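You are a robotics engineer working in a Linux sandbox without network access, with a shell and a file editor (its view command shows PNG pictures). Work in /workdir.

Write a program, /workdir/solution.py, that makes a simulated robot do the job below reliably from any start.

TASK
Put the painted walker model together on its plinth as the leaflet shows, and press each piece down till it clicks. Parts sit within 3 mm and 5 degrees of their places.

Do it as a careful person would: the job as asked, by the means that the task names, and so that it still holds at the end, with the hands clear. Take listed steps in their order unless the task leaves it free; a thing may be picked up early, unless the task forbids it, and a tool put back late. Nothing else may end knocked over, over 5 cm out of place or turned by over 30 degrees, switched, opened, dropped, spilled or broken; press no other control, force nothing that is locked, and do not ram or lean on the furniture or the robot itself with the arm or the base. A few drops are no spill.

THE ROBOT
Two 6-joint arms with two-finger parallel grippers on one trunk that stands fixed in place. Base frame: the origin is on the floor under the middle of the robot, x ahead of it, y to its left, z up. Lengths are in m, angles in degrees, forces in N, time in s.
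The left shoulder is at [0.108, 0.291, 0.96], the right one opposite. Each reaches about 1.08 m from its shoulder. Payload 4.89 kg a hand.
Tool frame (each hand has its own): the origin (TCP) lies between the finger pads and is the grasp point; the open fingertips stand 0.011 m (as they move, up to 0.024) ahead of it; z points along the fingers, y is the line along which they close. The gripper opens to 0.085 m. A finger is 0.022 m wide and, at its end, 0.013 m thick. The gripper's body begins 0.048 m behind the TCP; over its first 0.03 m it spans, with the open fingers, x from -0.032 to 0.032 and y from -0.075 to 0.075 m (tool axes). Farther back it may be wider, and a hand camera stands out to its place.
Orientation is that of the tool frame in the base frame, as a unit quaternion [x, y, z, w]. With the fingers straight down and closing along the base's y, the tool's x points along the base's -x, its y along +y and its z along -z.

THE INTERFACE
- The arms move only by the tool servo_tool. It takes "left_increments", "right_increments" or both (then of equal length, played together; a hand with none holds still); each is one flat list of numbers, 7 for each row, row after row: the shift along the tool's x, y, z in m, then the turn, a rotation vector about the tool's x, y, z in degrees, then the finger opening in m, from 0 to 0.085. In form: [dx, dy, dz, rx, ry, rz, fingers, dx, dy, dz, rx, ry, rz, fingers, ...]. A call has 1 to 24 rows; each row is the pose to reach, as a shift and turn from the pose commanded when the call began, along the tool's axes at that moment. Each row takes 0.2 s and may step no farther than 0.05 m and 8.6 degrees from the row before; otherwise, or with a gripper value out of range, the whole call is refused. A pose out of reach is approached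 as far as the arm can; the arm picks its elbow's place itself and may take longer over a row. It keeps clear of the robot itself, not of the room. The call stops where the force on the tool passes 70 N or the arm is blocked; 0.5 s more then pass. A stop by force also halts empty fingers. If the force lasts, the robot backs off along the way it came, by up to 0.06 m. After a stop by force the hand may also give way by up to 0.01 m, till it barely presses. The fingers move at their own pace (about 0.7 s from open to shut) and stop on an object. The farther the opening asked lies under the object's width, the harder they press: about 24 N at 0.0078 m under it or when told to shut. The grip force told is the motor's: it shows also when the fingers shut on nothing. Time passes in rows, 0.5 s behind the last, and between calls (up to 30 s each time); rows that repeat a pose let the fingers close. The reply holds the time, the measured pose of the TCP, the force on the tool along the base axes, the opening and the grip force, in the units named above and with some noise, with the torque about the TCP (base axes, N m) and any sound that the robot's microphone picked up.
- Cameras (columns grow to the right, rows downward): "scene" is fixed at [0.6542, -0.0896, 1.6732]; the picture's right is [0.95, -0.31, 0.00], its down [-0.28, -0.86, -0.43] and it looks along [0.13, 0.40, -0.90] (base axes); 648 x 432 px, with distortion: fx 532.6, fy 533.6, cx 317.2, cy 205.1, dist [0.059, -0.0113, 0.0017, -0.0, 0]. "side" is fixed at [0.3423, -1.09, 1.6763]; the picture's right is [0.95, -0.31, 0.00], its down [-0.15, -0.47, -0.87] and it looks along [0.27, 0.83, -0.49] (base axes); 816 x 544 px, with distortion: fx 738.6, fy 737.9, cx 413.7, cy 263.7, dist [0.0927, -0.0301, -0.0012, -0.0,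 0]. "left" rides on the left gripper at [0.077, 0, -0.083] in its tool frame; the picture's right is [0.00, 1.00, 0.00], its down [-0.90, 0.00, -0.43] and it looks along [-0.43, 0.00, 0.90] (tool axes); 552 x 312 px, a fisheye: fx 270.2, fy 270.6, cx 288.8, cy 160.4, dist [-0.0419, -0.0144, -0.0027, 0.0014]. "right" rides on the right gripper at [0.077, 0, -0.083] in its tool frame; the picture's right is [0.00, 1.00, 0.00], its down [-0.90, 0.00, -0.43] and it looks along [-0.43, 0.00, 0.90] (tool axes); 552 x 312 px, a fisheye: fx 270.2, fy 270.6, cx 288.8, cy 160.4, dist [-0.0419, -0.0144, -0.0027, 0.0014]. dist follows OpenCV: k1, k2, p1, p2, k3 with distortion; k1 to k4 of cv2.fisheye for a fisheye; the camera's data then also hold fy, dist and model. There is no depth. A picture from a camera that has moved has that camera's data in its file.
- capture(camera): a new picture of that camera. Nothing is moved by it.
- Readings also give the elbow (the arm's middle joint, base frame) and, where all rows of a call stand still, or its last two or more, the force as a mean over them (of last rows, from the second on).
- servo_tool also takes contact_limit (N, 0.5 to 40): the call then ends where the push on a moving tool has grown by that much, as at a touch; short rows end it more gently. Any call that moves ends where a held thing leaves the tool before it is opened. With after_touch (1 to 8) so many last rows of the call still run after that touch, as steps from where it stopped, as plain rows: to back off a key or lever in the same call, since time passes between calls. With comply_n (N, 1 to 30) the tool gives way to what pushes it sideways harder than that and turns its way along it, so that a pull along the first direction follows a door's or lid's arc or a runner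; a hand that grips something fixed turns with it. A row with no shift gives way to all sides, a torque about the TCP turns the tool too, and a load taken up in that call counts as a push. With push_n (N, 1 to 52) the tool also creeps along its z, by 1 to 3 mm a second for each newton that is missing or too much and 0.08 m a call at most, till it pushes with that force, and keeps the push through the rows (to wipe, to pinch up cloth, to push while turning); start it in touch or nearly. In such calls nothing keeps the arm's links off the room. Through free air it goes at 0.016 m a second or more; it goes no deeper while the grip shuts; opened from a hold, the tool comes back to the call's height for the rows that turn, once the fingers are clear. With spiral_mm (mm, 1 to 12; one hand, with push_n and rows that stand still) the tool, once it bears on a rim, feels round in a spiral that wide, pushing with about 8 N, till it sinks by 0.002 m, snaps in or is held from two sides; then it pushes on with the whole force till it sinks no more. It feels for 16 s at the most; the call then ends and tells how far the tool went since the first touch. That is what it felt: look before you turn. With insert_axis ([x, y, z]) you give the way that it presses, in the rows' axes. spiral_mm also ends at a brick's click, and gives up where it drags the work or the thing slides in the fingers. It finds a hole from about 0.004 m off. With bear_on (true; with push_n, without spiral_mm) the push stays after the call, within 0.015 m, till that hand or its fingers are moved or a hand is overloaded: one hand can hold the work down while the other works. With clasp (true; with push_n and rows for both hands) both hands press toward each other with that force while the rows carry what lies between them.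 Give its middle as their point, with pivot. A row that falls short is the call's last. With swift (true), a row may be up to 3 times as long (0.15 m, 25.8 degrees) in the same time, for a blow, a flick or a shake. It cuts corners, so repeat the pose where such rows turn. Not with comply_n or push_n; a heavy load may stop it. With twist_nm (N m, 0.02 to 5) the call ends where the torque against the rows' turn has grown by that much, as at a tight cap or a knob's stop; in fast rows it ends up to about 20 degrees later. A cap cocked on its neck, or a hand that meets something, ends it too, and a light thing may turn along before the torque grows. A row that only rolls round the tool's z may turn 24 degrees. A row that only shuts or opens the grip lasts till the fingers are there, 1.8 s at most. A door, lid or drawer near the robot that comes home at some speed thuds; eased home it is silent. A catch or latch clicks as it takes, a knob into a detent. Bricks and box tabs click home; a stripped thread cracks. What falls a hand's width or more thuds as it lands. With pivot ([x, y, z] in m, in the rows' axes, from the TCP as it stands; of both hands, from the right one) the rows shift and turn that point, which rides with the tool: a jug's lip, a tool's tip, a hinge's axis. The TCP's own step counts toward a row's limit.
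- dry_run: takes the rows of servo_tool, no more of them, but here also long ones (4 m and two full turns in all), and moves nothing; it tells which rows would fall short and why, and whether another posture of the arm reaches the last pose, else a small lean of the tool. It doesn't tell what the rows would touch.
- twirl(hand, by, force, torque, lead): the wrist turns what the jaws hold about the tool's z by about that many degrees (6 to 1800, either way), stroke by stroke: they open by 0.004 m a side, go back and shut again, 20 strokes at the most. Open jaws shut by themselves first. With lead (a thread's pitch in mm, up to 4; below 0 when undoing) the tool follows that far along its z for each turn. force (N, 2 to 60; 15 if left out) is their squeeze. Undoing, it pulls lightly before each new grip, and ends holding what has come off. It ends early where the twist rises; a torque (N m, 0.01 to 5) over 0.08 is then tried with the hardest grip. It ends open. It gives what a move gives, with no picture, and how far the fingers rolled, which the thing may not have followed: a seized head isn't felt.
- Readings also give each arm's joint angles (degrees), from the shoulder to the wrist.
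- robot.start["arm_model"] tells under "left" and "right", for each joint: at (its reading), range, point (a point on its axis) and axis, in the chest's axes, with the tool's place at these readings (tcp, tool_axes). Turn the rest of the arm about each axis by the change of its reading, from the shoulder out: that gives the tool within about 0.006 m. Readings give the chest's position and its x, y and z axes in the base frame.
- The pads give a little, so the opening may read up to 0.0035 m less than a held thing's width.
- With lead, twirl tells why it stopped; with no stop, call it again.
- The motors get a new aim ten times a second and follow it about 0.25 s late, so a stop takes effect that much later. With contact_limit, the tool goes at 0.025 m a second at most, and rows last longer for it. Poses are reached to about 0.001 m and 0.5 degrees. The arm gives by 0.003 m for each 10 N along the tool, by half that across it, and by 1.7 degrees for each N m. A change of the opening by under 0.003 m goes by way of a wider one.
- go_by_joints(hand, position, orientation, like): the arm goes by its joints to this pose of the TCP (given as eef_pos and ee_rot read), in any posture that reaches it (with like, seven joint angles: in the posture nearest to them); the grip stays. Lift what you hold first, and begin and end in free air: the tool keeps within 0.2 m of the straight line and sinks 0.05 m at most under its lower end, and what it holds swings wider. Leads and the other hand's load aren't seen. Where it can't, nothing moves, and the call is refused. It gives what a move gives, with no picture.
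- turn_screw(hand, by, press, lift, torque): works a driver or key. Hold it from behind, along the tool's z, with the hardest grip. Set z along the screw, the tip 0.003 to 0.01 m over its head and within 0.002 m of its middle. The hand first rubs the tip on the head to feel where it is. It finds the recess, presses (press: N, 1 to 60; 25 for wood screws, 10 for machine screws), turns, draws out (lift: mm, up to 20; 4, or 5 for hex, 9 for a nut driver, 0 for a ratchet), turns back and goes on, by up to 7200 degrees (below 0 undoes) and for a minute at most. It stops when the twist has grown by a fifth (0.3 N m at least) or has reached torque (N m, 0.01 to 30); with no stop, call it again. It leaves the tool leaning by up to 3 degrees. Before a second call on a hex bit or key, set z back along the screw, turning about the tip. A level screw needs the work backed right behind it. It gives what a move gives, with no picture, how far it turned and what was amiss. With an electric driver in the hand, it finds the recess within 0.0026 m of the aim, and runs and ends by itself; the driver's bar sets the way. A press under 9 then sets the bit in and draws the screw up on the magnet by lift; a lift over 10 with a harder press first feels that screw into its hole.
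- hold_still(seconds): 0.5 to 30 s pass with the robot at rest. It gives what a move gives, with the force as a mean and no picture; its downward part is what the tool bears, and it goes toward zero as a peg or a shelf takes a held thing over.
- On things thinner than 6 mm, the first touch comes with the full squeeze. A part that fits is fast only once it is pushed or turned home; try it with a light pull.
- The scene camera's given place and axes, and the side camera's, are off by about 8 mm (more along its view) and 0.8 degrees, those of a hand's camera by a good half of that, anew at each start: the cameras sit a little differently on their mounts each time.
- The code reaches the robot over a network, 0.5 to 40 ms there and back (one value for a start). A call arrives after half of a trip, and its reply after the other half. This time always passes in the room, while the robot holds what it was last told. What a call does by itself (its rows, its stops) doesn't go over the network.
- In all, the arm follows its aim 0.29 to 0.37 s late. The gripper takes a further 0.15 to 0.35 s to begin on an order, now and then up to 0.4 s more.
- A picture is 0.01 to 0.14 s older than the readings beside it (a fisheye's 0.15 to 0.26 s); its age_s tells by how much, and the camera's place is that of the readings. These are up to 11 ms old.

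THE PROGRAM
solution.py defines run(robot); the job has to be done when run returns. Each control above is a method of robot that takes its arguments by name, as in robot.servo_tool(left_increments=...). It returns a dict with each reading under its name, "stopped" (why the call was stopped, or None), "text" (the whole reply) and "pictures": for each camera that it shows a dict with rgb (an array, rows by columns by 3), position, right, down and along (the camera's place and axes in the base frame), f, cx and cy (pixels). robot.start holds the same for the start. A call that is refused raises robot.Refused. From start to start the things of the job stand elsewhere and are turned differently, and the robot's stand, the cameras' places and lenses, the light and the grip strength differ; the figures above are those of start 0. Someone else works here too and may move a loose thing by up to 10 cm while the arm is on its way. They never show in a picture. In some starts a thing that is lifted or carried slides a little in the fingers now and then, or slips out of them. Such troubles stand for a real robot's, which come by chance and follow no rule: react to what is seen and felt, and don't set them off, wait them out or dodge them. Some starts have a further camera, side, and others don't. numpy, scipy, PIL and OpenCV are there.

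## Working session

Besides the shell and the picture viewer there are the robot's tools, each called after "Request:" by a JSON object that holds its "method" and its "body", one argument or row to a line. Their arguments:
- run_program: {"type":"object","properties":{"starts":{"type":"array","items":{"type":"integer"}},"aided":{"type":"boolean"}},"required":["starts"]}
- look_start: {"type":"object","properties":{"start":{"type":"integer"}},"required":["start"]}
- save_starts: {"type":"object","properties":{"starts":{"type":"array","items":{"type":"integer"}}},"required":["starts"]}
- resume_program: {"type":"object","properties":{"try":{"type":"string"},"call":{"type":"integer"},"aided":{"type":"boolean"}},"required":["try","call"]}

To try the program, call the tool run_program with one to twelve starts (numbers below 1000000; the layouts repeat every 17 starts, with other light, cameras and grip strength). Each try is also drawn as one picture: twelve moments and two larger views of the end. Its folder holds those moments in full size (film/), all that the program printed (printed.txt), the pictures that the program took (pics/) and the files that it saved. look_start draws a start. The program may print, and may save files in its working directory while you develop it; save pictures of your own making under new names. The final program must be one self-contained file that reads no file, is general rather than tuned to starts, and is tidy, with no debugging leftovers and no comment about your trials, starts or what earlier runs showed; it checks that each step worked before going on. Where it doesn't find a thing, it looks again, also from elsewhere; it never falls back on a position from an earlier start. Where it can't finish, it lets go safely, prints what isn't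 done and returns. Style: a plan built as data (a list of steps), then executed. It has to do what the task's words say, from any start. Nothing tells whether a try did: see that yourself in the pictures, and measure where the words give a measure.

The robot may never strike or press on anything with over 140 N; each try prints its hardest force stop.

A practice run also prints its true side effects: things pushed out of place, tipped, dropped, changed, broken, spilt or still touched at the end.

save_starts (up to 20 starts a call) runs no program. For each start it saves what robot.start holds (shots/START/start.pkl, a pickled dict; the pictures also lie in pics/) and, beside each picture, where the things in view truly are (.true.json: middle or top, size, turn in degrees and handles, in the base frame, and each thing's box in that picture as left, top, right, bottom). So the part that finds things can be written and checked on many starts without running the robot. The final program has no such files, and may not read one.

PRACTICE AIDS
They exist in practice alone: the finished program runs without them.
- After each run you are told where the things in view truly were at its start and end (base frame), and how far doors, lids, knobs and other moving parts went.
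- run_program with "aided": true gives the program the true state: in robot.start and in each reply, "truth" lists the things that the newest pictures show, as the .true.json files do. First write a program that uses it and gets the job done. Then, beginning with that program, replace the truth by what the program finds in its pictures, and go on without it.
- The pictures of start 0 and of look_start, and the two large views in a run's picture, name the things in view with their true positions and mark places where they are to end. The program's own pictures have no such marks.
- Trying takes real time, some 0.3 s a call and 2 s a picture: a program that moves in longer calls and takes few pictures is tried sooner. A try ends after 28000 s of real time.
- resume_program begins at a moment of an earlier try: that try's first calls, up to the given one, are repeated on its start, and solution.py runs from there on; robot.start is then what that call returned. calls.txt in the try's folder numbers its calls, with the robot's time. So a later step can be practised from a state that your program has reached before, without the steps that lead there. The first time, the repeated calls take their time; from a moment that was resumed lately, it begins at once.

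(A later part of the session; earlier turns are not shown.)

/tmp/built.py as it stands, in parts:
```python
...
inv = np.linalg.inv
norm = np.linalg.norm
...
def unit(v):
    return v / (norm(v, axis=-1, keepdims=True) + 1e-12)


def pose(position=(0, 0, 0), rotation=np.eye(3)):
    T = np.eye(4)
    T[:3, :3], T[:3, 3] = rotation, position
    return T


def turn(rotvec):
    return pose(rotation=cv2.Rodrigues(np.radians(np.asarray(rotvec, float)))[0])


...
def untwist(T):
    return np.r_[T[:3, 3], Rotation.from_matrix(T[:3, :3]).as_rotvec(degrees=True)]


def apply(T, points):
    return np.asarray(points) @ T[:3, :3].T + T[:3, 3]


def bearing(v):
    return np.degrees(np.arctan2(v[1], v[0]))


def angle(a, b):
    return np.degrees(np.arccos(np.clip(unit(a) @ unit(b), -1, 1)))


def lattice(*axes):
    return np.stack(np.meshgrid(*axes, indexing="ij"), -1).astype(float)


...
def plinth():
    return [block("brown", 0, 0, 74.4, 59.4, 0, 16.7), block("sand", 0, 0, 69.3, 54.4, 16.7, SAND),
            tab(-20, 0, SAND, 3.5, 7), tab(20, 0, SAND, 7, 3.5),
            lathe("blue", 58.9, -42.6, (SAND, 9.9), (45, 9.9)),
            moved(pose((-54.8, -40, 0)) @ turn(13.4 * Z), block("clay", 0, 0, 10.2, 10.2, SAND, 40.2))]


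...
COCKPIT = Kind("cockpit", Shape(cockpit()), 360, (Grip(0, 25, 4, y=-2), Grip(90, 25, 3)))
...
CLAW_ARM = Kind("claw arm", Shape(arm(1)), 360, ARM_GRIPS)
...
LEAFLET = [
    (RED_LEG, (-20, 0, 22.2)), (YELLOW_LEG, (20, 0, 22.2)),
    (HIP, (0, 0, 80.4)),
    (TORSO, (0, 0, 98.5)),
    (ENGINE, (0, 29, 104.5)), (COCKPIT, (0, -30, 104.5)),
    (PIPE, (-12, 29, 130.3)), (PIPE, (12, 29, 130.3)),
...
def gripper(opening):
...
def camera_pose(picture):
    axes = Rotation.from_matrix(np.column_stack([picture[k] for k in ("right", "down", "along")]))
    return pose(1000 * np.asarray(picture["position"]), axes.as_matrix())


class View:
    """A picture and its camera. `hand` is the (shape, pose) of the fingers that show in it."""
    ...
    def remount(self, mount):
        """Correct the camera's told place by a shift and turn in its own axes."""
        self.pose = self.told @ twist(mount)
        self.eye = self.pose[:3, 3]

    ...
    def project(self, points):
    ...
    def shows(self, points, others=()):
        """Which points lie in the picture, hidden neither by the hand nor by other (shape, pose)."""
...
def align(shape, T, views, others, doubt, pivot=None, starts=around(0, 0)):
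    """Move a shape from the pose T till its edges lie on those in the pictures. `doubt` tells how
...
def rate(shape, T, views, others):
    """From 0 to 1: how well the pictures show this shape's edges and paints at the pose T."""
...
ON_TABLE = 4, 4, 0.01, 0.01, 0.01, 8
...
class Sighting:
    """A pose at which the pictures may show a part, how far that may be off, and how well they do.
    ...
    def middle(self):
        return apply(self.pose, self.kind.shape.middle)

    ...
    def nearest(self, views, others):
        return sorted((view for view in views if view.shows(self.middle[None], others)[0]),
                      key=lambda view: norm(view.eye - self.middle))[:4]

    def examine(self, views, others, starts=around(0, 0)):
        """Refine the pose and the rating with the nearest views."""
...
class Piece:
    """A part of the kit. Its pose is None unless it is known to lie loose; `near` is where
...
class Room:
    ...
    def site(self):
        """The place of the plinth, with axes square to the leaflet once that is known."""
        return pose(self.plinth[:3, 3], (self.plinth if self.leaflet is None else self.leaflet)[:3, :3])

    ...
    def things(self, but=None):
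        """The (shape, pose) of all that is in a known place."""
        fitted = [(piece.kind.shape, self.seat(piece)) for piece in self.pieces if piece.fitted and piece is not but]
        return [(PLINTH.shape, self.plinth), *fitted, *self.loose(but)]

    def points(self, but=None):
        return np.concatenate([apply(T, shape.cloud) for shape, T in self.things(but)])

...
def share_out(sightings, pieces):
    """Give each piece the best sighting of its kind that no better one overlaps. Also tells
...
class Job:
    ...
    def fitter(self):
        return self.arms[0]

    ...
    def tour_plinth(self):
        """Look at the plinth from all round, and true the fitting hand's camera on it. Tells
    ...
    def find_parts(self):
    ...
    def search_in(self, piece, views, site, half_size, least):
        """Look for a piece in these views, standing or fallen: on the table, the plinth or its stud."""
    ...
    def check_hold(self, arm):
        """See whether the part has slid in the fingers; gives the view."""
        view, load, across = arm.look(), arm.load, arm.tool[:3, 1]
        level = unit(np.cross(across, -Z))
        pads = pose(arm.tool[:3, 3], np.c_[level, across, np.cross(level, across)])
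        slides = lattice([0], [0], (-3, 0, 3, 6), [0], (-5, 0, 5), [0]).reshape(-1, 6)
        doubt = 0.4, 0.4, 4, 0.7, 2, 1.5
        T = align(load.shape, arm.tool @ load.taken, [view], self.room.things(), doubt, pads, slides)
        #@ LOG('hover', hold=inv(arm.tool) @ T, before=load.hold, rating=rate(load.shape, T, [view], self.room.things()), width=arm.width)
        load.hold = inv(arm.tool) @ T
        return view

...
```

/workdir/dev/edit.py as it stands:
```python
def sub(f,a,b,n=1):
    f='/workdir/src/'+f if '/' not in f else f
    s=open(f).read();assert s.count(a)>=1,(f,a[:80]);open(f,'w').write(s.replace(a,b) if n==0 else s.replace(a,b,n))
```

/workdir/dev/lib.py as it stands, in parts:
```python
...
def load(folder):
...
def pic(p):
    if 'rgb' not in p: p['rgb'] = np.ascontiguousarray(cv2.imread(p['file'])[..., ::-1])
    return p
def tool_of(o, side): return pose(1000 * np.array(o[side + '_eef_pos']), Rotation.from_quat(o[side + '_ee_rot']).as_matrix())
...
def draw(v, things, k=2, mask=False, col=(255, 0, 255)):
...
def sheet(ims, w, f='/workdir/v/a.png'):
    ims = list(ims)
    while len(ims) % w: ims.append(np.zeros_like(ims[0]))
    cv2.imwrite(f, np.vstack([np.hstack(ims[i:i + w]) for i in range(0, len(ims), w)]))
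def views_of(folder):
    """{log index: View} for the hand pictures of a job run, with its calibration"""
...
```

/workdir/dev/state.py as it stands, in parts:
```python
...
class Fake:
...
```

```bash
cd /workdir/dev; export OMP_NUM_THREADS=1 OPENBLAS_NUM_THREADS=1; python3 - <<'E'
from lib import *
log,E,get=views_of('/workdir/runs/022_start1016')
ims=[]
for w,i,d in E:
    if w in('hover','inhand') and i in(263,266,268,272):
        v=get(i);im=draw(v,[(CLAW_ARM.shape,v.tool@d['hold'])],4)[200:1100,700:1600]
        raw=draw(v,[],4)[200:1100,700:1600]
        ims.append((cv2.resize(raw,None,fx=.5,fy=.5,interpolation=cv2.INTER_AREA),cv2.resize(im,None,fx=.5,fy=.5,interpolation=cv2.INTER_AREA)))
sheet([a for a,b in ims]+[b for a,b in ims],4)
E
ls ../runs/022_start1016/film
```

```text
00_0s.png
01_32s.png
02_79s.png
03_146s.png
04_182s.png
05_230s.png
06_288s.png
07_364s.png
08_452s.png
09_591s.png
10_734s.png
11_861s.png
```

View /workdir/v/a.png

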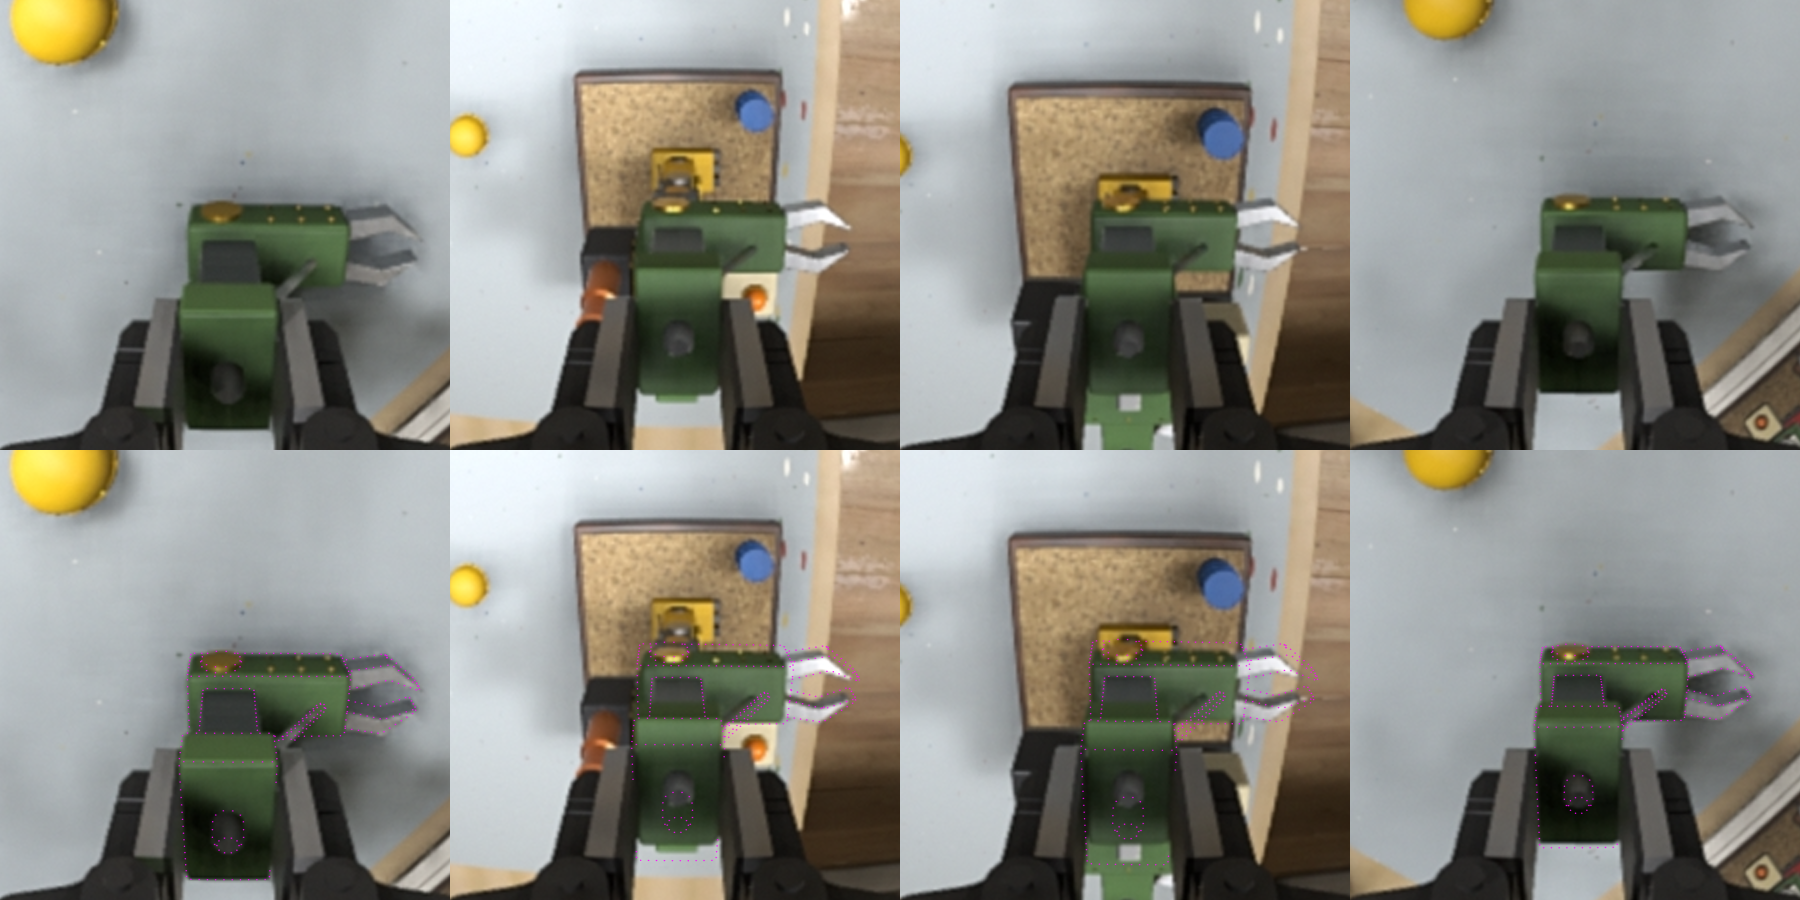

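```bash
cd /workdir/dev; export OMP_NUM_THREADS=1 OPENBLAS_NUM_THREADS=1; cat > t_slide.py <<'E'
from state import *
KINDS={k.name:k for k,_ in LEAFLET}
def cases(folder):
    log,E,get=views_of('/workdir/runs/'+folder)
    for w,i,d in E:
        if w=='plan': name=d['name']
        if w=='inhand': taken=d['hold']
        if w=='hover': yield i,name,taken,d,get
def estimate(v,shape,taken,slides,doubt):
    across=v.tool[:3,1];level=unit(np.cross(across,-Z));pads=pose(v.tool[:3,3],np.c_[level,across,np.cross(level,across)])
    T=align(shape,v.tool@taken,[v],[],doubt,pads,slides)
    return T,untwist(inv(pads)@T@inv(v.tool@taken)@pads),rate(shape,T,[v],[])
if __name__=='__main__':
  old=lattice([0],[0],(-3,0,3,6),[0],(-5,0,5),[0]).reshape(-1,6)
  new=lattice([0],[0],np.arange(-3,19,3),[0],(-10,-5,0,5,10),[0]).reshape(-1,6)
  for f in sys.argv[1:]:
    for folder in sorted(glob.glob('/workdir/runs/'+f+'*')):
      if not os.path.exists(folder+'/events.pkl'): continue
      n=0
      for i,name,taken,d,get in cases(folder[14:]):
        n+=1
        slid=norm((d['hold']-taken)[:3,3])
        if slid<1.5 and n%6: continue
        v=get(i);sh=KINDS[name].shape
        t=time.time();a=estimate(v,sh,taken,old,(.4,.4,4,.7,2,1.5));t1=time.time()
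        b=estimate(v,sh,taken,new,(.4,.4,6,.7,3,1.5));t2=time.time()
        if slid>=1.5 or norm((a[0]-b[0])[:3,3])>.8: print(folder[14:],i,name,'old',a[1].round(1),'%.2f'%a[2],'new',b[1].round(1),'%.2f'%b[2],'%.2f %.2f'%(t1-t,t2-t1),'<<<' if norm((a[0]-b[0])[:3,3])>1.2 else '',flush=True)
E
(timeout 550 python3 t_slide.py 022 017 > /tmp/s1.txt &  timeout 550 python3 t_slide.py 020 015 > /tmp/s2.txt; wait); cat /tmp/s1.txt /tmp/s2.txt | cut -c1-200
```

```text
022_start1001 180 cockpit old [ 0.2  0.4  0.6 -0.1 -3.5  0.6] 0.48 new [ 0.2  0.4  0.6 -0.1 -3.6  0.6] 0.48 0.20 0.59 
022_start1001 182 cockpit old [ 0.2  0.5  0.6 -0.2 -3.5  0. ] 0.47 new [ 0.3  0.4  0.6 -0.2 -3.7  0.1] 0.47 0.19 0.52 
022_start1012 75 yellow leg old [-0.   0.1  2.5  0.7  0.1 -0.3] 0.31 new [-0.   0.1  2.5  0.6  0.  -0.4] 0.31 0.25 0.65 
022_start1012 77 yellow leg old [-0.1  0.1  2.6  0.5  0.3 -0.5] 0.25 new [-0.1  0.1  2.6  0.5  0.3 -0.6] 0.25 0.23 0.66 
022_start1012 95 hip block old [-0.4 -0.1  5.4 -0.2  0.5  0.2] 0.42 new [-0.4 -0.1  5.5 -0.2  0.3  0.2] 0.42 0.22 0.60 
022_start1012 97 hip block old [-0.3 -0.1  4.6 -0.2  1.3  0.4] 0.39 new [-0.2 -0.1  4.4 -0.2  1.6  0.5] 0.39 0.23 0.61 
022_start1014 58 red leg old [ 0.2 -0.2  4.  -0.6 -0.8  0.1] 0.48 new [ 0.2 -0.2  4.  -0.6 -0.8  0. ] 0.48 0.24 0.45 
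022_start1014 60 red leg old [ 0.2 -0.2  4.2 -0.5 -0.8 -0.3] 0.50 new [ 0.2 -0.2  4.2 -0.5 -0.8 -0.3] 0.50 0.16 0.46 
022_start1014 64 red leg old [ 0.2 -0.2  4.2 -0.5 -0.9 -0.2] 0.49 new [ 0.2 -0.2  4.2 -0.5 -0.9 -0.2] 0.49 0.16 0.45 
022_start1014 102 hip block old [-0.1 -0.   1.8 -0.1  0.5 -0.4] 0.30 new [-0.1 -0.   1.8 -0.1  0.6 -0.4] 0.30 0.21 0.52 
022_start1014 104 hip block old [-0.1 -0.   1.8 -0.1  0.6 -0.4] 0.30 new [-0.1 -0.   1.8 -0.   0.5 -0.4] 0.30 0.16 0.38 
022_start1015 56 yellow leg old [-0.3  0.   0.8 -0.1 -1.6  0.4] 0.45 new [-0.3  0.   1.  -0.1 -2.   0.4] 0.45 0.17 0.43 
022_start1015 198 cockpit old [-0.  -0.   0.9 -0.2 -2.8  0.1] 0.37 new [ 0.  -0.   0.9 -0.2 -3.1  0.1] 0.37 0.13 0.35 
022_start1015 200 cockpit old [ 0.2  0.   0.9 -0.1 -3.1 -0.1] 0.36 new [ 0.2  0.   0.9 -0.1 -3.4 -0.1] 0.35 0.20 0.46 
022_start1016 108 hip block old [-0.   0.   8.6 -0.   0.5 -0. ] 0.35 new [-0.1  0.1  8.7 -0.   0.7 -0. ] 0.35 0.22 0.55 
022_start1016 110 hip block old [-0.   0.   8.5 -0.1  0.3 -0.1] 0.32 new [-0.1  0.1  8.6 -0.2  0.8 -0.1] 0.33 0.18 0.58 
022_start1016 266 claw arm old [-0.3 -0.   6.8  1.   0.4  0.9] 0.32 new [ 0.2  0.2 14.7  0.3 -5.8  0.2] 0.51 0.28 0.78 <<<
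022_start1016 268 claw arm old [ 0.2 -0.   4.1 -0.4  2.   0.4] 0.30 new [ 0.4  0.1 14.7  0.2 -5.8  0.1] 0.49 0.32 0.87 <<<
022_start1016 272 claw arm old [-0.   0.2 12.7  0.5 -4.1 -0. ] 0.49 new [ 0.3  0.1 14.5  0.1 -5.2  0.1] 0.51 0.36 0.74 <<<
017_start70 92 radar dish old [ 0.1  0.1  2.7 -0.  -0.6 -0. ] 0.48 new [ 0.1  0.1  2.7  0.  -0.8 -0. ] 0.48 0.11 0.36 
017_start70 290 cockpit old [ 0.2 -0.1  0.8 -0.  -3.   0.4] 0.38 new [ 0.2 -0.1  0.9 -0.1 -3.3  0.5] 0.38 0.13 0.36 
017_start71 152 cockpit old [ 0.1  0.3  1.2 -0.1 -3.9  0.4] 0.42 new [ 0.2  0.3  1.4 -0.1 -4.4  0.5] 0.42 0.13 0.36 
017_start71 154 cockpit old [ 0.4  0.3  0.9  0.  -4.   0.3] 0.44 new [ 0.4  0.3  1.   0.  -4.2  0.3] 0.44 0.16 0.35 
017_start75 181 engine old [ 0.3 -0.   1.6 -0.2 -1.1 -0.2] 0.46 new [ 0.3 -0.1  1.6 -0.2 -1.2 -0.2] 0.46 0.14 0.37 
017_start75 414 claw arm old [ 0.   0.2  2.3  0.2  1.1 -0.3] 0.54 new [-0.   0.2  2.3  0.2  1.2 -0.3] 0.54 0.14 0.39 
017_start75 429 claw arm old [-0.3 -0.1  0.1 -0.5  2.1 -0.2] 0.39 new [-0.3 -0.1  0.1 -0.4  2.1 -0.2] 0.39 0.14 0.37 
017_start75 431 claw arm old [-0.3 -0.   0.1 -0.3  2.1 -0.4] 0.34 new [-0.3 -0.   0.1 -0.3  2.2 -0.4] 0.34 0.14 0.35 
020_start78 142 cockpit old [ 0.1 -0.1  0.9 -0.  -3.1 -0.2] 0.44 new [ 0.1 -0.1  0.9 -0.  -3.4 -0.3] 0.44 0.19 0.50 
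020_start80 197 hip block old [-0.5 -0.1  1.3 -0.2 -1.1  0. ] 0.45 new [-0.4 -0.1  1.3 -0.1 -1.3  0. ] 0.45 0.22 0.62 
020_start81 176 cockpit old [-0.  -0.2 -0.2 -0.  -3.6  0. ] 0.44 new [-0.  -0.2 -0.4 -0.  -3.4 -0.3] 0.44 0.19 0.51 Traceback (most recent call last):
  File "/workdir/dev/t_slide.py", line 20, in <module>
    for i,name,taken,d,get in cases(folder[14:]):
                              ~~~~~^^^^^^^^^^^^^
  File "/workdir/dev/t_slide.py", line 4, in cases
    log,E,get=views_of('/workdir/runs/'+folder)
              ~~~~~~~~^^^^^^^^^^^^^^^^^^^^^^^^^
  File "/workdir/dev/lib.py", line 55, in views_of
    log = load(folder); E = pickle.load(open(folder + '/events.pkl', 'rb')); V = {}; last = log[0][2]
  File "/workdir/dev/lib.py", line 14, in load
    f = f'{folder}/pics/000_{cam}.png' if name == 'start' else rest.pop(0)
                                                               ~~~~~~~~^^^
IndexError: pop from empty list
```

```bash
cd /workdir/dev; export OMP_NUM_THREADS=1 OPENBLAS_NUM_THREADS=1; python3 - <<'E'
from edit import sub
sub('90_job.py','''        slides = lattice([0], [0], (-3, 0, 3, 6), [0], (-5, 0, 5), [0]).reshape(-1, 6)
        doubt = 0.4, 0.4, 4, 0.7, 2, 1.5''','''        slides = lattice([0], [0], range(-3, 19, 3), [0], range(-10, 11, 5), [0]).reshape(-1, 6)
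        doubt = 0.4, 0.4, 6, 0.7, 3, 1.5''')
E
cat > t_1001.py <<'E'
from state import *
import built
F='/workdir/runs/021_start1001/pics/'
log=pickle.load(open('/workdir/runs/022_start1001/log.pkl','rb'));M=inv(tool_of(log[0][2],'left'))@camera_pose(log[0][2]['pictures']['left'])
def view(f):
    p=json.load(open(f[:-3]+'json'));p['file']=f;pic(p);T=camera_pose(p)
    return View(p,T,(gripper(85),T@inv(M)))
files=[f for f in sorted(glob.glob(F+'*_left.png')) if int(f[-12:-9])>34]
V=[view(f) for f in files]
job=Job(Fake(log[0][2]));job.room.plinth=pose((704,165,740.5))@turn(-106*Z)
queue=V[1:]
job.look_at=lambda *a,**k:queue.pop(0)
print('tour',job.tour_plinth(),job.room.plinth[:3,3],bearing(job.room.plinth[:3,0]))
for v in V: v.remount(job.fitter.mount);v.balance=job.fitter.balance
job.identify=lambda pieces,s,views:share_out(s,pieces)[0]
t=time.time();job.find_parts();print(time.time()-t,'s; leaflet',untwist(inv(job.room.plinth)@job.room.leaflet))
for p in job.room.pieces: print(p.kind.name,'%.2f'%p.rating,None if p.pose is None else (p.pose[:2,3].round(),apply(inv(job.room.plinth),p.pose[:3,3])[:2].round(),apply(inv(job.room.site),p.pose[:3,3])[:2].round()))
E
timeout 500 python3 t_1001.py
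```

```text
tour True [703.69 165.17 739.67] -107.0470690651731
26.082009077072144 s; leaflet [-120.05  312.75    0.      0.     -0.     21.  ]
red leg 0.56 (array([911., 199.]), array([-93., 189.]), array([-19., 209.]))
yellow leg 0.55 (array([824., 301.]), array([-165.,   75.]), array([-128.,  129.]))
hip block 0.67 (array([832., 380.]), array([-243.,   60.]), array([-205.,  143.]))
torso 0.61 (array([964.,  93.]), array([ -7., 270.]), array([ 90., 255.]))
engine 0.78 (array([822.,  27.]), array([ 97., 154.]), array([146., 108.]))
cockpit 0.00 None
exhaust pipe 0.55 (array([835., 239.]), array([-109.,  104.]), array([-64., 137.]))
exhaust pipe 0.48 (array([867., 106.]), array([  9., 174.]), array([ 70., 159.]))
drill arm 0.44 (array([662., 377.]), array([-190., -102.]), array([-214.,  -27.]))
claw arm 0.59 (array([902., 370.]), array([-254.,  129.]), array([-190.,  212.]))
red dome 0.63 (array([644., 467.]), array([-271., -146.]), array([-305.,  -39.]))
yellow dome 0.76 (array([927., 285.]), array([-180.,  178.]), array([-104.,  231.]))
signal pod 0.57 (array([664.,  62.]), array([110.,  -7.]), array([100., -46.]))
radar dish 0.47 (array([720., 440.]), array([-268.,  -65.]), array([-273.,   35.]))
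```

```bash
cd /workdir/dev; export OMP_NUM_THREADS=1 OPENBLAS_NUM_THREADS=1; cat >> t_1001.py <<'E'
T=pose((651,543,739.8))@turn(-71*Z)@pose(-.6*Y);sh=COCKPIT.shape;ims=[]
for f,v in zip(files,V):
    m=apply(T,sh.middle)
    if v.shows(m[None])[0]:
        u=v.project(m);U=align(sh,T,[v],[],ON_TABLE)
        print(f[-12:],u.round(),'dist %.0f'%norm(v.eye-m),'r %.2f'%rate(sh,U,[v],[]),(U-T)[:2,3].round(1))
        im=cv2.getRectSubPix(v.rgb[...,::-1].copy(),(90,90),tuple(map(float,u)));im=cv2.resize(im,None,fx=3,fy=3,interpolation=cv2.INTER_CUBIC);cv2.putText(im,f[-12:-9],(3,20),0,.7,(255,0,255),2);ims.append(im)
sheet(ims,6)
pickle.dump((job.room.plinth,job.room.leaflet,job.fitter.mount,job.fitter.balance,[(p.pose,p.rating) for p in job.room.pieces]),open('/tmp/j1001.pkl','wb'))
E
timeout 500 python3 t_1001.py | tail -n +17
```

```text
072_left.png [433.  43.] dist 300 r 0.32 [1.6 0.7]
075_left.png [411. 149.] dist 176 r 0.45 [1.4 1.3]
082_left.png [469.  77.] dist 223 r 0.41 [1.  0.8]
090_left.png [258. 250.] dist 217 r 0.42 [1.7 0.6]
101_left.png [290.  47.] dist 153 r 0.53 [1.3 1. ]
123_left.png [433.  41.] dist 302 r 0.31 [1.7 0.6]
125_left.png [344.   7.] dist 272 r 0.47 [2.1 0.8]
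309_left.png [434.  43.] dist 303 r 0.35 [1.5 0.5]
311_left.png [344.   7.] dist 273 r 0.50 [2.1 0.8]
367_left.png [434.  42.] dist 300 r 0.34 [1.8 0.4]
369_left.png [344.   6.] dist 272 r 0.48 [1.4 0.9]
```

View /workdir/v/a.png

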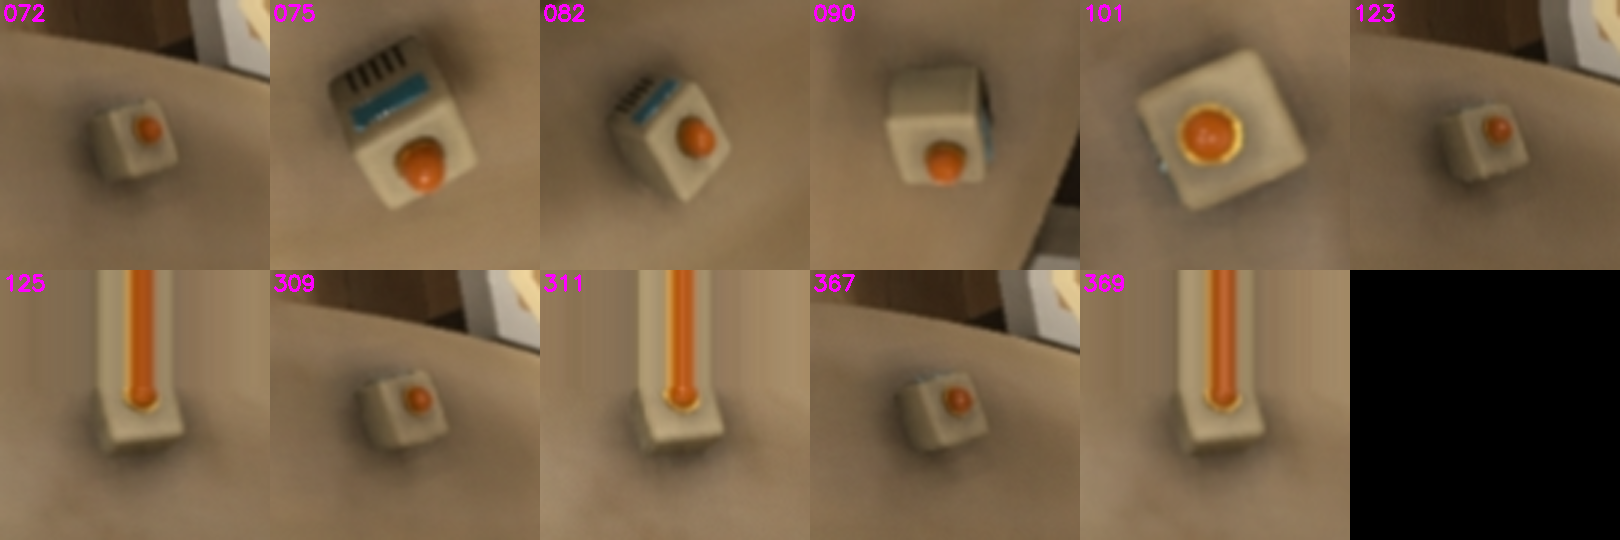

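```bash
cd /workdir/dev; export OMP_NUM_THREADS=1 OPENBLAS_NUM_THREADS=1; wc -l ../runs/021_start1001/calls.txt; python3 - <<'E'
import json,glob,numpy as np
caps=[l.split() for l in open('/workdir/runs/021_start1001/calls.txt') if 'capture' in l]
files=[f for f in sorted(glob.glob('/workdir/runs/021_start1001/pics/*.json')) if '000_' not in f]
print(len(caps),len(files))
for c,f in zip(caps,files):
    p=json.load(open(f));e=np.array(p['position'])*1000;a=np.array(p['along']);s=(e[2]-760)/-a[2]
    if int(c[0])>47: print(c[0],c[1],f.split('/')[-1][:3],(e+a*s)[:2].round(),round(s),end=' | ')
E
```

```text
340 ../runs/021_start1001/calls.txt
144 144
48 127.2 062 [659.   5.] 262 | 50 147.2 065 [853. -59.] 259 | 52 150.6 067 [930. 116.] 260 | 54 153.9 069 [972. 325.] 261 | 56 157.2 072 [769. 387.] 259 | 58 190.5 075 [631. 469.] 162 | 60 195.9 077 [ 884. -106.] 245 | 62 199.4 079 [965.  93.] 182 | 64 203.8 082 [648. 389.] 189 | 66 209.2 084 [ 789. -245.] 256 | 69 220.4 088 [965.  94.] 184 | 71 225.9 090 [644. 461.] 168 | 74 232.2 094 [ 870. -123.] 243 | 76 235.8 096 [ 786. -248.] 254 | 78 244.3 099 [964.  91.] 185 | 80 249.7 101 [645. 473.] 167 | 82 255.2 103 [ 871. -117.] 244 | 85 261.4 107 [ 735. -262.] 217 | 87 266.6 109 [ 787. -241.] 252 | 89 274.6 112 [785. 161.] 259 | 91 278.0 114 [654.   3.] 261 | 93 281.1 116 [855. -58.] 259 | 95 284.5 118 [930. 117.] 260 | 97 287.9 120 [970. 324.] 259 | 99 291.3 123 [772. 386.] 260 | 101 294.2 125 [808. 510.] 259 | 103 297.4 127 [1009.  448.] 259 | 105 301.8 129 [646. 182.] 259 | 107 305.8 131 [ 707. -168.] 258 | 109 327.7 134 [ 712. -265.] 211 | 111 335.9 136 [ 697. -234.] 212 | 113 340.5 138 [ 784. -322.] 252 | 115 350.4 141 [ 755. -215.] 252 | 117 354.6 143 [ 893. -206.] 255 | 122 374.7 149 [701. 164.] 240 | 124 382.2 151 [ 705.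 -234.] 179 | 130 398.6 158 [ 746. -216.] 260 | 132 403.7 160 [ 744. -203.] 255 | 134 407.5 162 [ 732. -206.] 255 | 136 411.3 164 [ 731. -219.] 256 | 138 416.4 166 [ 744. -217.] 259 | 141 431.7 170 [ 774. -221.] 252 | 143 435.6 172 [ 732. -244.] 211 | 145 441.5 174 [ 731. -242.] 212 | 148 450.0 177 [ 790. -332.] 211 | 150 458.0 180 [ 736. -243.] 213 | 154 478.9 184 [ 748. -230.] 178 | 158 491.6 189 [ 774. -220.] 260 | 160 496.8 191 [ 778. -206.] 254 | 162 500.5 193 [ 765. -210.] 255 | 164 504.3 195 [ 761. -222.] 256 | 166 509.5 198 [ 776. -220.] 260 | 169 526.6 201 [ 787. -251.] 252 | 171 535.4 203 [ 785. -254.] 252 | 173 545.0 206 [ 791. -245.] 248 | 178 565.7 211 [ 792. -261.] 170 | 183 580.1 217 [ 791. -246.] 256 | 186 586.5 220 [ 787. -233.] 255 | 188 589.7 222 [ 780. -238.] 256 | 190 592.8 224 [ 780. -243.] 256 | 193 599.3 227 [ 790. -245.] 259 | 196 616.6 231 [ 780. -353.] 207 | 198 619.9 233 [ 787. -251.] 248 | 201 632.7 236 [ 790. -338.] 209 | 204 641.0 239 [ 663. -286.] 172 | 206 649.3 242 [ 789. -247.] 246 | 209 655.3 245 [ 668. -285.] 174 | 211 669.9 247 [ 667. -282.] 172 | 214 676.3 250 [ 669. -298.] 260 | 216 681.5 252 [ 670. -284.] 255 | 218 685.2 255 [ 659. -288.] 255 | 220 688.9 257 [ 653. -298.] 255 | 222 694.1 259 [ 668. -299.] 259 | 224 705.8 261 [ 663. -292.] 172 | 226 709.3 263 [ 663. -293.] 173 | 229 718.5 266 [ 668. -292.] 173 | 233 738.3 271 [ 668. -292.] 181 | 240 757.2 278 [ 679. -277.] 258 | 242 762.4 280 [ 673. -266.] 255 | 244 766.1 282 [ 661. -270.] 256 | 246 769.9 285 [ 657. -279.] 255 | 248 775.1 287 [ 670. -281.] 260 | 251 791.1 290 [ 739. -352.] 165 | 253 798.5 292 [ 686. -314.] 165 | 256 810.8 296 [ 713. -359.] 174 | 259 822.8 299 [785. 161.] 261 | 261 826.1 301 [655.   3.] 260 | 263 829.3 303 [855. -58.] 260 | 265 832.7 305 [928. 118.]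 258 | 267 836.0 307 [971. 324.] 259 | 269 839.4 309 [771. 385.] 261 | 271 842.4 311 [809. 510.] 260 | 273 845.5 313 [1008.  448.] 259 | 275 850.0 315 [646. 183.] 261 | 277 854.0 318 [ 704. -170.] 259 | 279 886.5 320 [ 663. -285.] 171 | 281 891.9 322 [ 662. -286.] 171 | 283 895.0 324 [ 781. -251.] 250 | 286 908.3 328 [ 670. -286.] 173 | 288 920.4 330 [ 668. -281.] 173 | 291 926.8 333 [ 670. -296.] 260 | 293 932.0 335 [ 670. -283.] 255 | 295 935.8 337 [ 659. -286.] 256 | 297 939.5 339 [ 654. -297.] 255 | 299 944.8 341 [ 668. -298.] 260 | 302 961.3 345 [ 737. -356.] 169 | 304 968.5 347 [ 670. -293.] 171 | 306 971.7 349 [ 707. -351.] 171 | 308 980.5 351 [ 757. -210.] 251 | 310 985.1 353 [ 669. -287.] 173 | 313 995.2 356 [788. 161.] 259 | 315 998.6 358 [655.   1.] 261 | 317 1001.8 360 [854. -57.] 258 | 319 1005.1 362 [928. 117.] 260 | 321 1008.5 364 [971. 324.] 259 | 323 1011.9 367 [770. 386.] 258 | 325 1014.9 369 [809. 509.] 260 | 327 1018.1 371 [1009.  450.] 260 | 329 1022.5 373 [647. 184.] 259 | 331 1026.5 375 [ 706. -170.] 260 | 333 1058.1 377 [ 700. -238.] 209 | 335 1062.3 379 [ 701. -240.] 211 | 338 1073.1 383 [ 708. -241.] 211 | 
```

```bash
cd /workdir/dev; python3 - <<'E'
from lib import *
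F='/workdir/runs/021_start1001/pics/'
ims=[]
for n in (131,134,151,184,211,247,271,330,375):
    f=glob.glob(F+'%03d_*.png'%n)[0];im=cv2.imread(f);cv2.putText(im,f[len(F):-4],(3,20),0,.7,(255,0,255),2);ims.append(im)
sheet(ims,3)
E
sed -n 117,160p ../runs/021_start1001/calls.txt | tr '\n' ';'; sed -n 228,242p ../runs/021_start1001/calls.txt | tr '\n' ';'
```

```text
117 354.6 s capture;118 367.3 s servo_tool;119 368.4 s servo_tool;120 373.6 s servo_tool;121 374.7 s servo_tool;122 374.7 s capture;123 382.2 s servo_tool;124 382.2 s capture;125 384.7 s servo_tool;126 386.4 s servo_tool;127 390.5 s servo_tool;128 395.7 s servo_tool;129 398.6 s servo_tool;130 398.6 s capture;131 403.7 s servo_tool;132 403.7 s capture;133 407.5 s servo_tool;134 407.5 s capture;135 411.2 s servo_tool;136 411.3 s capture;137 416.4 s servo_tool;138 416.4 s capture;139 429.8 s servo_tool;140 431.7 s servo_tool;141 431.7 s capture;142 435.6 s servo_tool;143 435.6 s capture;144 441.4 s servo_tool;145 441.5 s capture;146 446.9 s servo_tool;147 450.0 s servo_tool;148 450.0 s capture;149 457.9 s servo_tool;150 458.0 s capture;151 471.4 s servo_tool;152 473.7 s servo_tool;153 478.9 s servo_tool;154 478.9 s capture;155 483.4 s servo_tool;156 488.7 s servo_tool;157 491.6 s servo_tool;158 491.6 s capture;159 496.8 s servo_tool;160 496.8 s capture;228 718.5 s servo_tool;229 718.5 s capture;230 730.4 s servo_tool;231 733.1 s servo_tool;232 738.3 s servo_tool;233 738.3 s capture;234 741.2 s servo_tool;235 742.8 s servo_tool;236 747.9 s servo_tool;237 748.8 s servo_tool;238 754.1 s servo_tool;239 757.2 s servo_tool;240 757.2 s capture;241 762.4 s servo_tool;242 762.4 s capture;
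```

View /workdir/v/a.png

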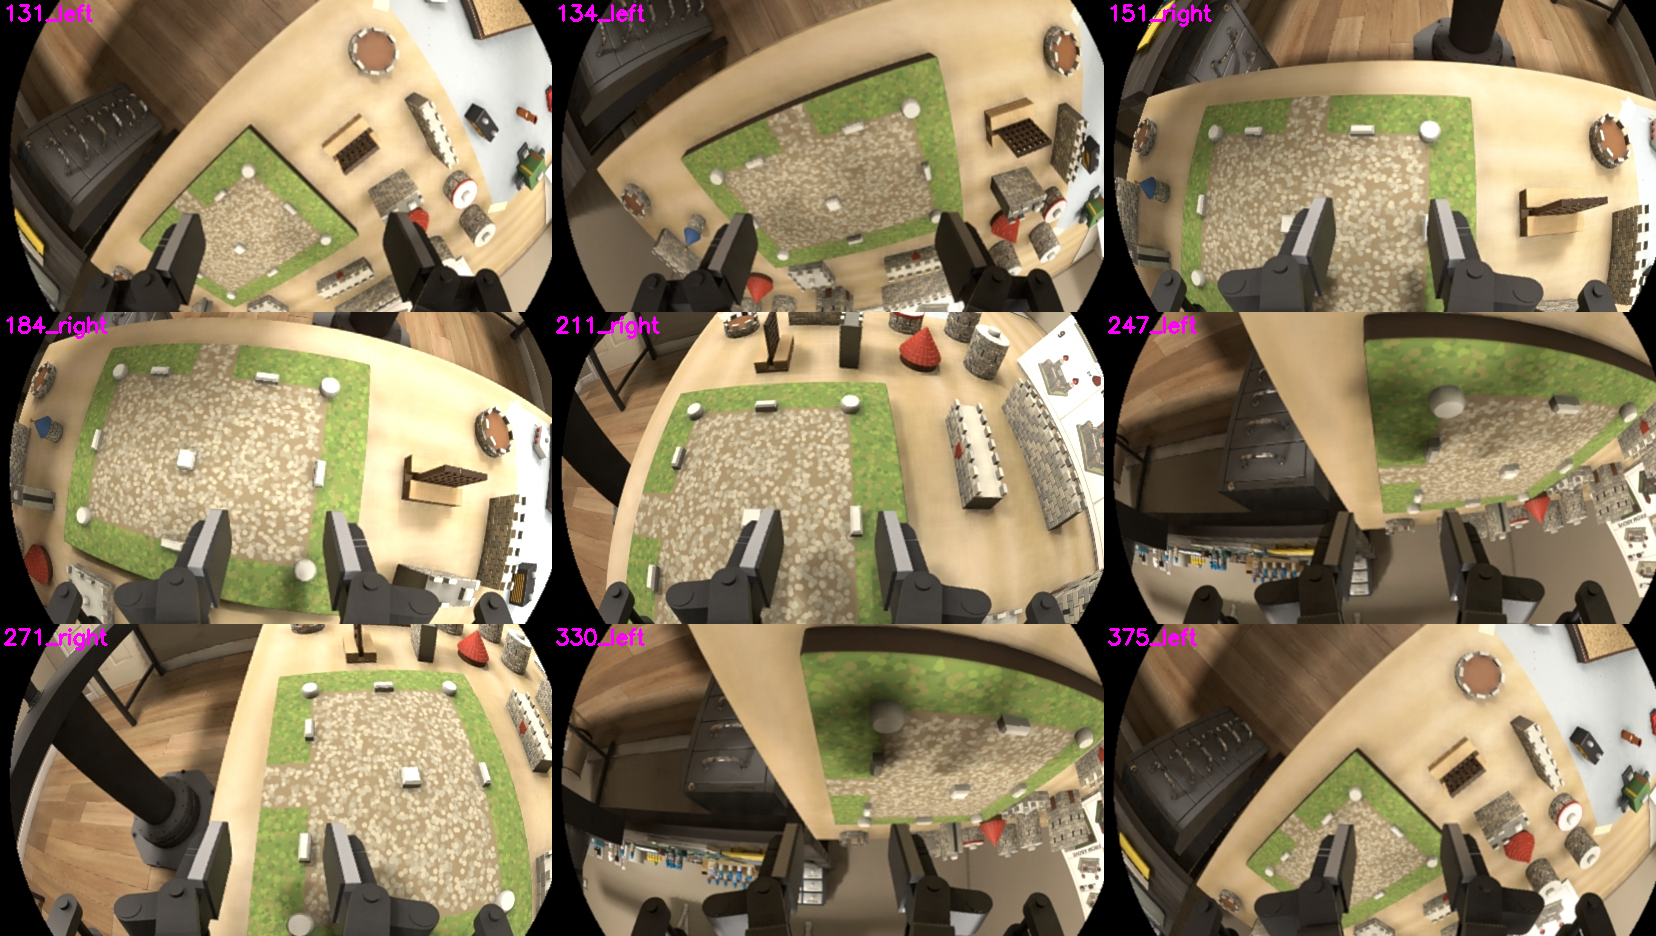

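```bash
cd /workdir/dev; export OMP_NUM_THREADS=1 OPENBLAS_NUM_THREADS=1; cat > j1001.py <<'E'
from state import *
F='/workdir/runs/021_start1001/pics/'
log=pickle.load(open('/workdir/runs/022_start1001/log.pkl','rb'));M=inv(tool_of(log[0][2],'left'))@camera_pose(log[0][2]['pictures']['left'])
P,L,mount,bal,pp=pickle.load(open('/tmp/j1001.pkl','rb'))
def view(f):
    p=json.load(open(f[:-3]+'json'));p['file']=f;pic(p);T=camera_pose(p)
    v=View(p,T,(gripper(85),T@inv(M)),bal);v.remount(mount);return v
def views(a,b): return [view(f) for f in sorted(glob.glob(F+'*_left.png')) if a<=int(f[-12:-9])<=b]
job=Job(Fake(log[0][2]));room=job.room;room.plinth,room.leaflet=P,L
for p,(T,r) in zip(room.pieces,pp): p.pose,p.rating=T,r
job.first_views=views(40,62);job.first_places=cKDTree(room.points())
def identify(pieces,sightings,views):
    job.last=sorted(sightings,key=lambda s:-s.rating);return share_out(sightings,pieces)[0]
job.identify=identify
def show(n=4):
    shown=[]
    for s in job.last:
        if len(shown)<n and all(norm(s.middle-o.middle)>20 for o in shown):
            shown.append(s);print('   %.2f'%s.rating,s.middle.round(),'tilt %.0f'%angle(s.pose[:3,2],Z),end='')
    print(flush=True)
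E
cat > t_w.py <<'E'
from j1001 import *
p=room.pieces[5];t=time.time()
job.search_in(p,views(112,131),room.site@pose(90*Y),(530,320),.34);show(6);print(time.time()-t)
import resource;print(resource.getrusage(0).ru_maxrss/1e3,'MB')
E
timeout 500 python3 t_w.py
```

```text
   0.46 [ 700. -230.  755.] tilt 137   0.41 [ 750. -251.  752.] tilt 139   0.40 [652. 544. 756.] tilt 0   0.36 [ 789. -331.  752.] tilt 141   0.34 [ 722. -242.  750.] tilt 136   0.34 [ 724. -332.  753.] tilt 135
25.27004909515381
340.352 MB
```

```bash
cd /workdir/dev; export OMP_NUM_THREADS=1 OPENBLAS_NUM_THREADS=1; cat > t_w.py <<'E'
from j1001 import *
room.pieces[5].pose=pose((652.5,544,739.7))@turn(-71*Z)
V=views(112,143);out={}
for k in map(int,sys.argv[1].split(',')):
    p=room.pieces[k];q=Piece(p.kind,p.place);print(p.kind.name,'true %.2f'%Sighting(p.kind,p.pose).examine(V+job.first_views,room.things(but=p)).rating,end='')
    job.search_in(q,V,room.site@pose(90*Y),(530,320),.34);show(4)
    out[k]=[(s.rating,s.pose) for s in job.last[:12]]
pickle.dump(out,open('/tmp/neg%s.pkl'%sys.argv[1][0],'wb'))
E
(timeout 570 python3 t_w.py 0,1,2,3,4,5 > /tmp/s1.txt &  timeout 570 python3 t_w.py 6,8,9,10,11,12,13 > /tmp/s2.txt; wait); cat /tmp/s1.txt /tmp/s2.txt
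```

```text
red leg true 0.55   0.23 [634. 169. 749.] tilt 85   0.21 [930. 397. 750.] tilt 106   0.17 [642. 417. 753.] tilt 84   0.15 [655. 434. 750.] tilt 96
yellow leg true 0.55   0.21 [645. 433. 747.] tilt 105   0.21 [930. 397. 750.] tilt 106   0.16 [670. 359. 751.] tilt 92   0.15 [743. 225. 773.] tilt 108
hip block true 0.68   0.32 [635. 208. 757.] tilt 169   0.31 [635. 230. 756.] tilt 157   0.30 [636. 268. 758.] tilt 80   0.30 [630. 316. 754.] tilt 103
torso true 0.61   0.19 [643. 361. 760.] tilt 166   0.17 [640. 366. 783.] tilt 89   0.15 [597. 393. 761.] tilt 125   0.12 [929. 105. 782.] tilt 85
engine true 0.79   0.43 [483. 150. 762.] tilt 129   0.38 [483. 171. 762.] tilt 129   0.23 [653. 428. 757.] tilt 177   0.20 [630. 392. 755.] tilt 175
cockpit true 0.40   0.58 [601. 617. 753.] tilt 121   0.50 [ 669. -292.  752.] tilt 147   0.37 [ 972. -296.  753.] tilt 136   0.29 [ 896. -210.  756.] tilt 0
exhaust pipe true 0.55   0.43 [557. 356. 747.] tilt 91   0.40 [558. 328. 747.] tilt 91   0.26 [686. -44. 746.] tilt 93   0.26 [588. 306. 747.] tilt 88
drill arm true 0.44   0.22 [653. 407. 753.] tilt 89   0.17 [955. 119. 753.] tilt 96   0.17 [630. 348. 772.] tilt 89   0.15 [656. 334. 756.] tilt 93
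claw arm true 0.61   0.18 [665. 399. 762.] tilt 96   0.15 [758. 205. 777.] tilt 93   0.15 [648. 336. 753.] tilt 69   0.15 [911. 388. 752.] tilt 64
red dome true 0.65   0.58 [ 888. -119.  748.] tilt 139   0.49 [ 864. -108.  752.] tilt 99   0.00 [716. 207. 882.] tilt 5
yellow dome true 0.75   0.10 [690. 123. 887.] tilt 0
signal pod true 0.57   0.34 [671.  83. 749.] tilt 17   0.33 [1058. -289.  751.] tilt 162   0.30 [854. 309. 750.] tilt 161   0.30 [652.  44. 750.] tilt 144
radar dish true 0.51   0.37 [655. 423. 750.] tilt 66   0.34 [685. 400. 750.] tilt 72   0.28 [892. -45. 752.] tilt 0   0.23 [ 991. -127.  752.] tilt 0
```

```bash
cd /workdir/dev; export OMP_NUM_THREADS=1 OPENBLAS_NUM_THREADS=1; cat > t_w2.py <<'E'
from j1001 import *
N={**pickle.load(open('/tmp/neg0.pkl','rb')),**pickle.load(open('/tmp/neg6.pkl','rb'))};V=views(112,143);ims=[]
for k in (5,4,6,10):
    shown=[]
    for r,T in N[k]:
        s=Sighting(room.pieces[k].kind,T)
        if r>.36 and len(shown)<2 and all(norm(s.middle-m)>30 for m in shown):
            shown.append(s.middle);vs=s.nearest(V,room.things());print(k,round(r,2),s.middle.round(),[('%.0f'%norm(v.eye-s.middle),'%.2f'%rate(s.kind.shape,T,[v],[])) for v in vs])
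            for v in (vs+[None]*3)[:3]:
                if v is None: ims.append(np.zeros((240,240,3),np.uint8));continue
                im=draw(v,[(s.kind.shape,T)],3);u=v.project(s.middle)*3+1
                ims.append(cv2.getRectSubPix(im,(240,240),tuple(map(float,u))))
sheet(ims,6)
E
python3 t_w2.py
```

```text
5 0.58 [601. 617. 753.] [('359', '0.58')]
5 0.5 [ 669. -292.  752.] [('196', '0.66'), ('204', '0.44'), ('208', '0.37'), ('279', '0.22')]
4 0.43 [483. 150. 762.] [('272', '0.43')]
6 0.43 [557. 356. 747.] [('302', '0.43')]
10 0.58 [ 888. -119.  748.] [('238', '0.62'), ('256', '0.71'), ('308', '0.48'), ('308', '0.36')]
```

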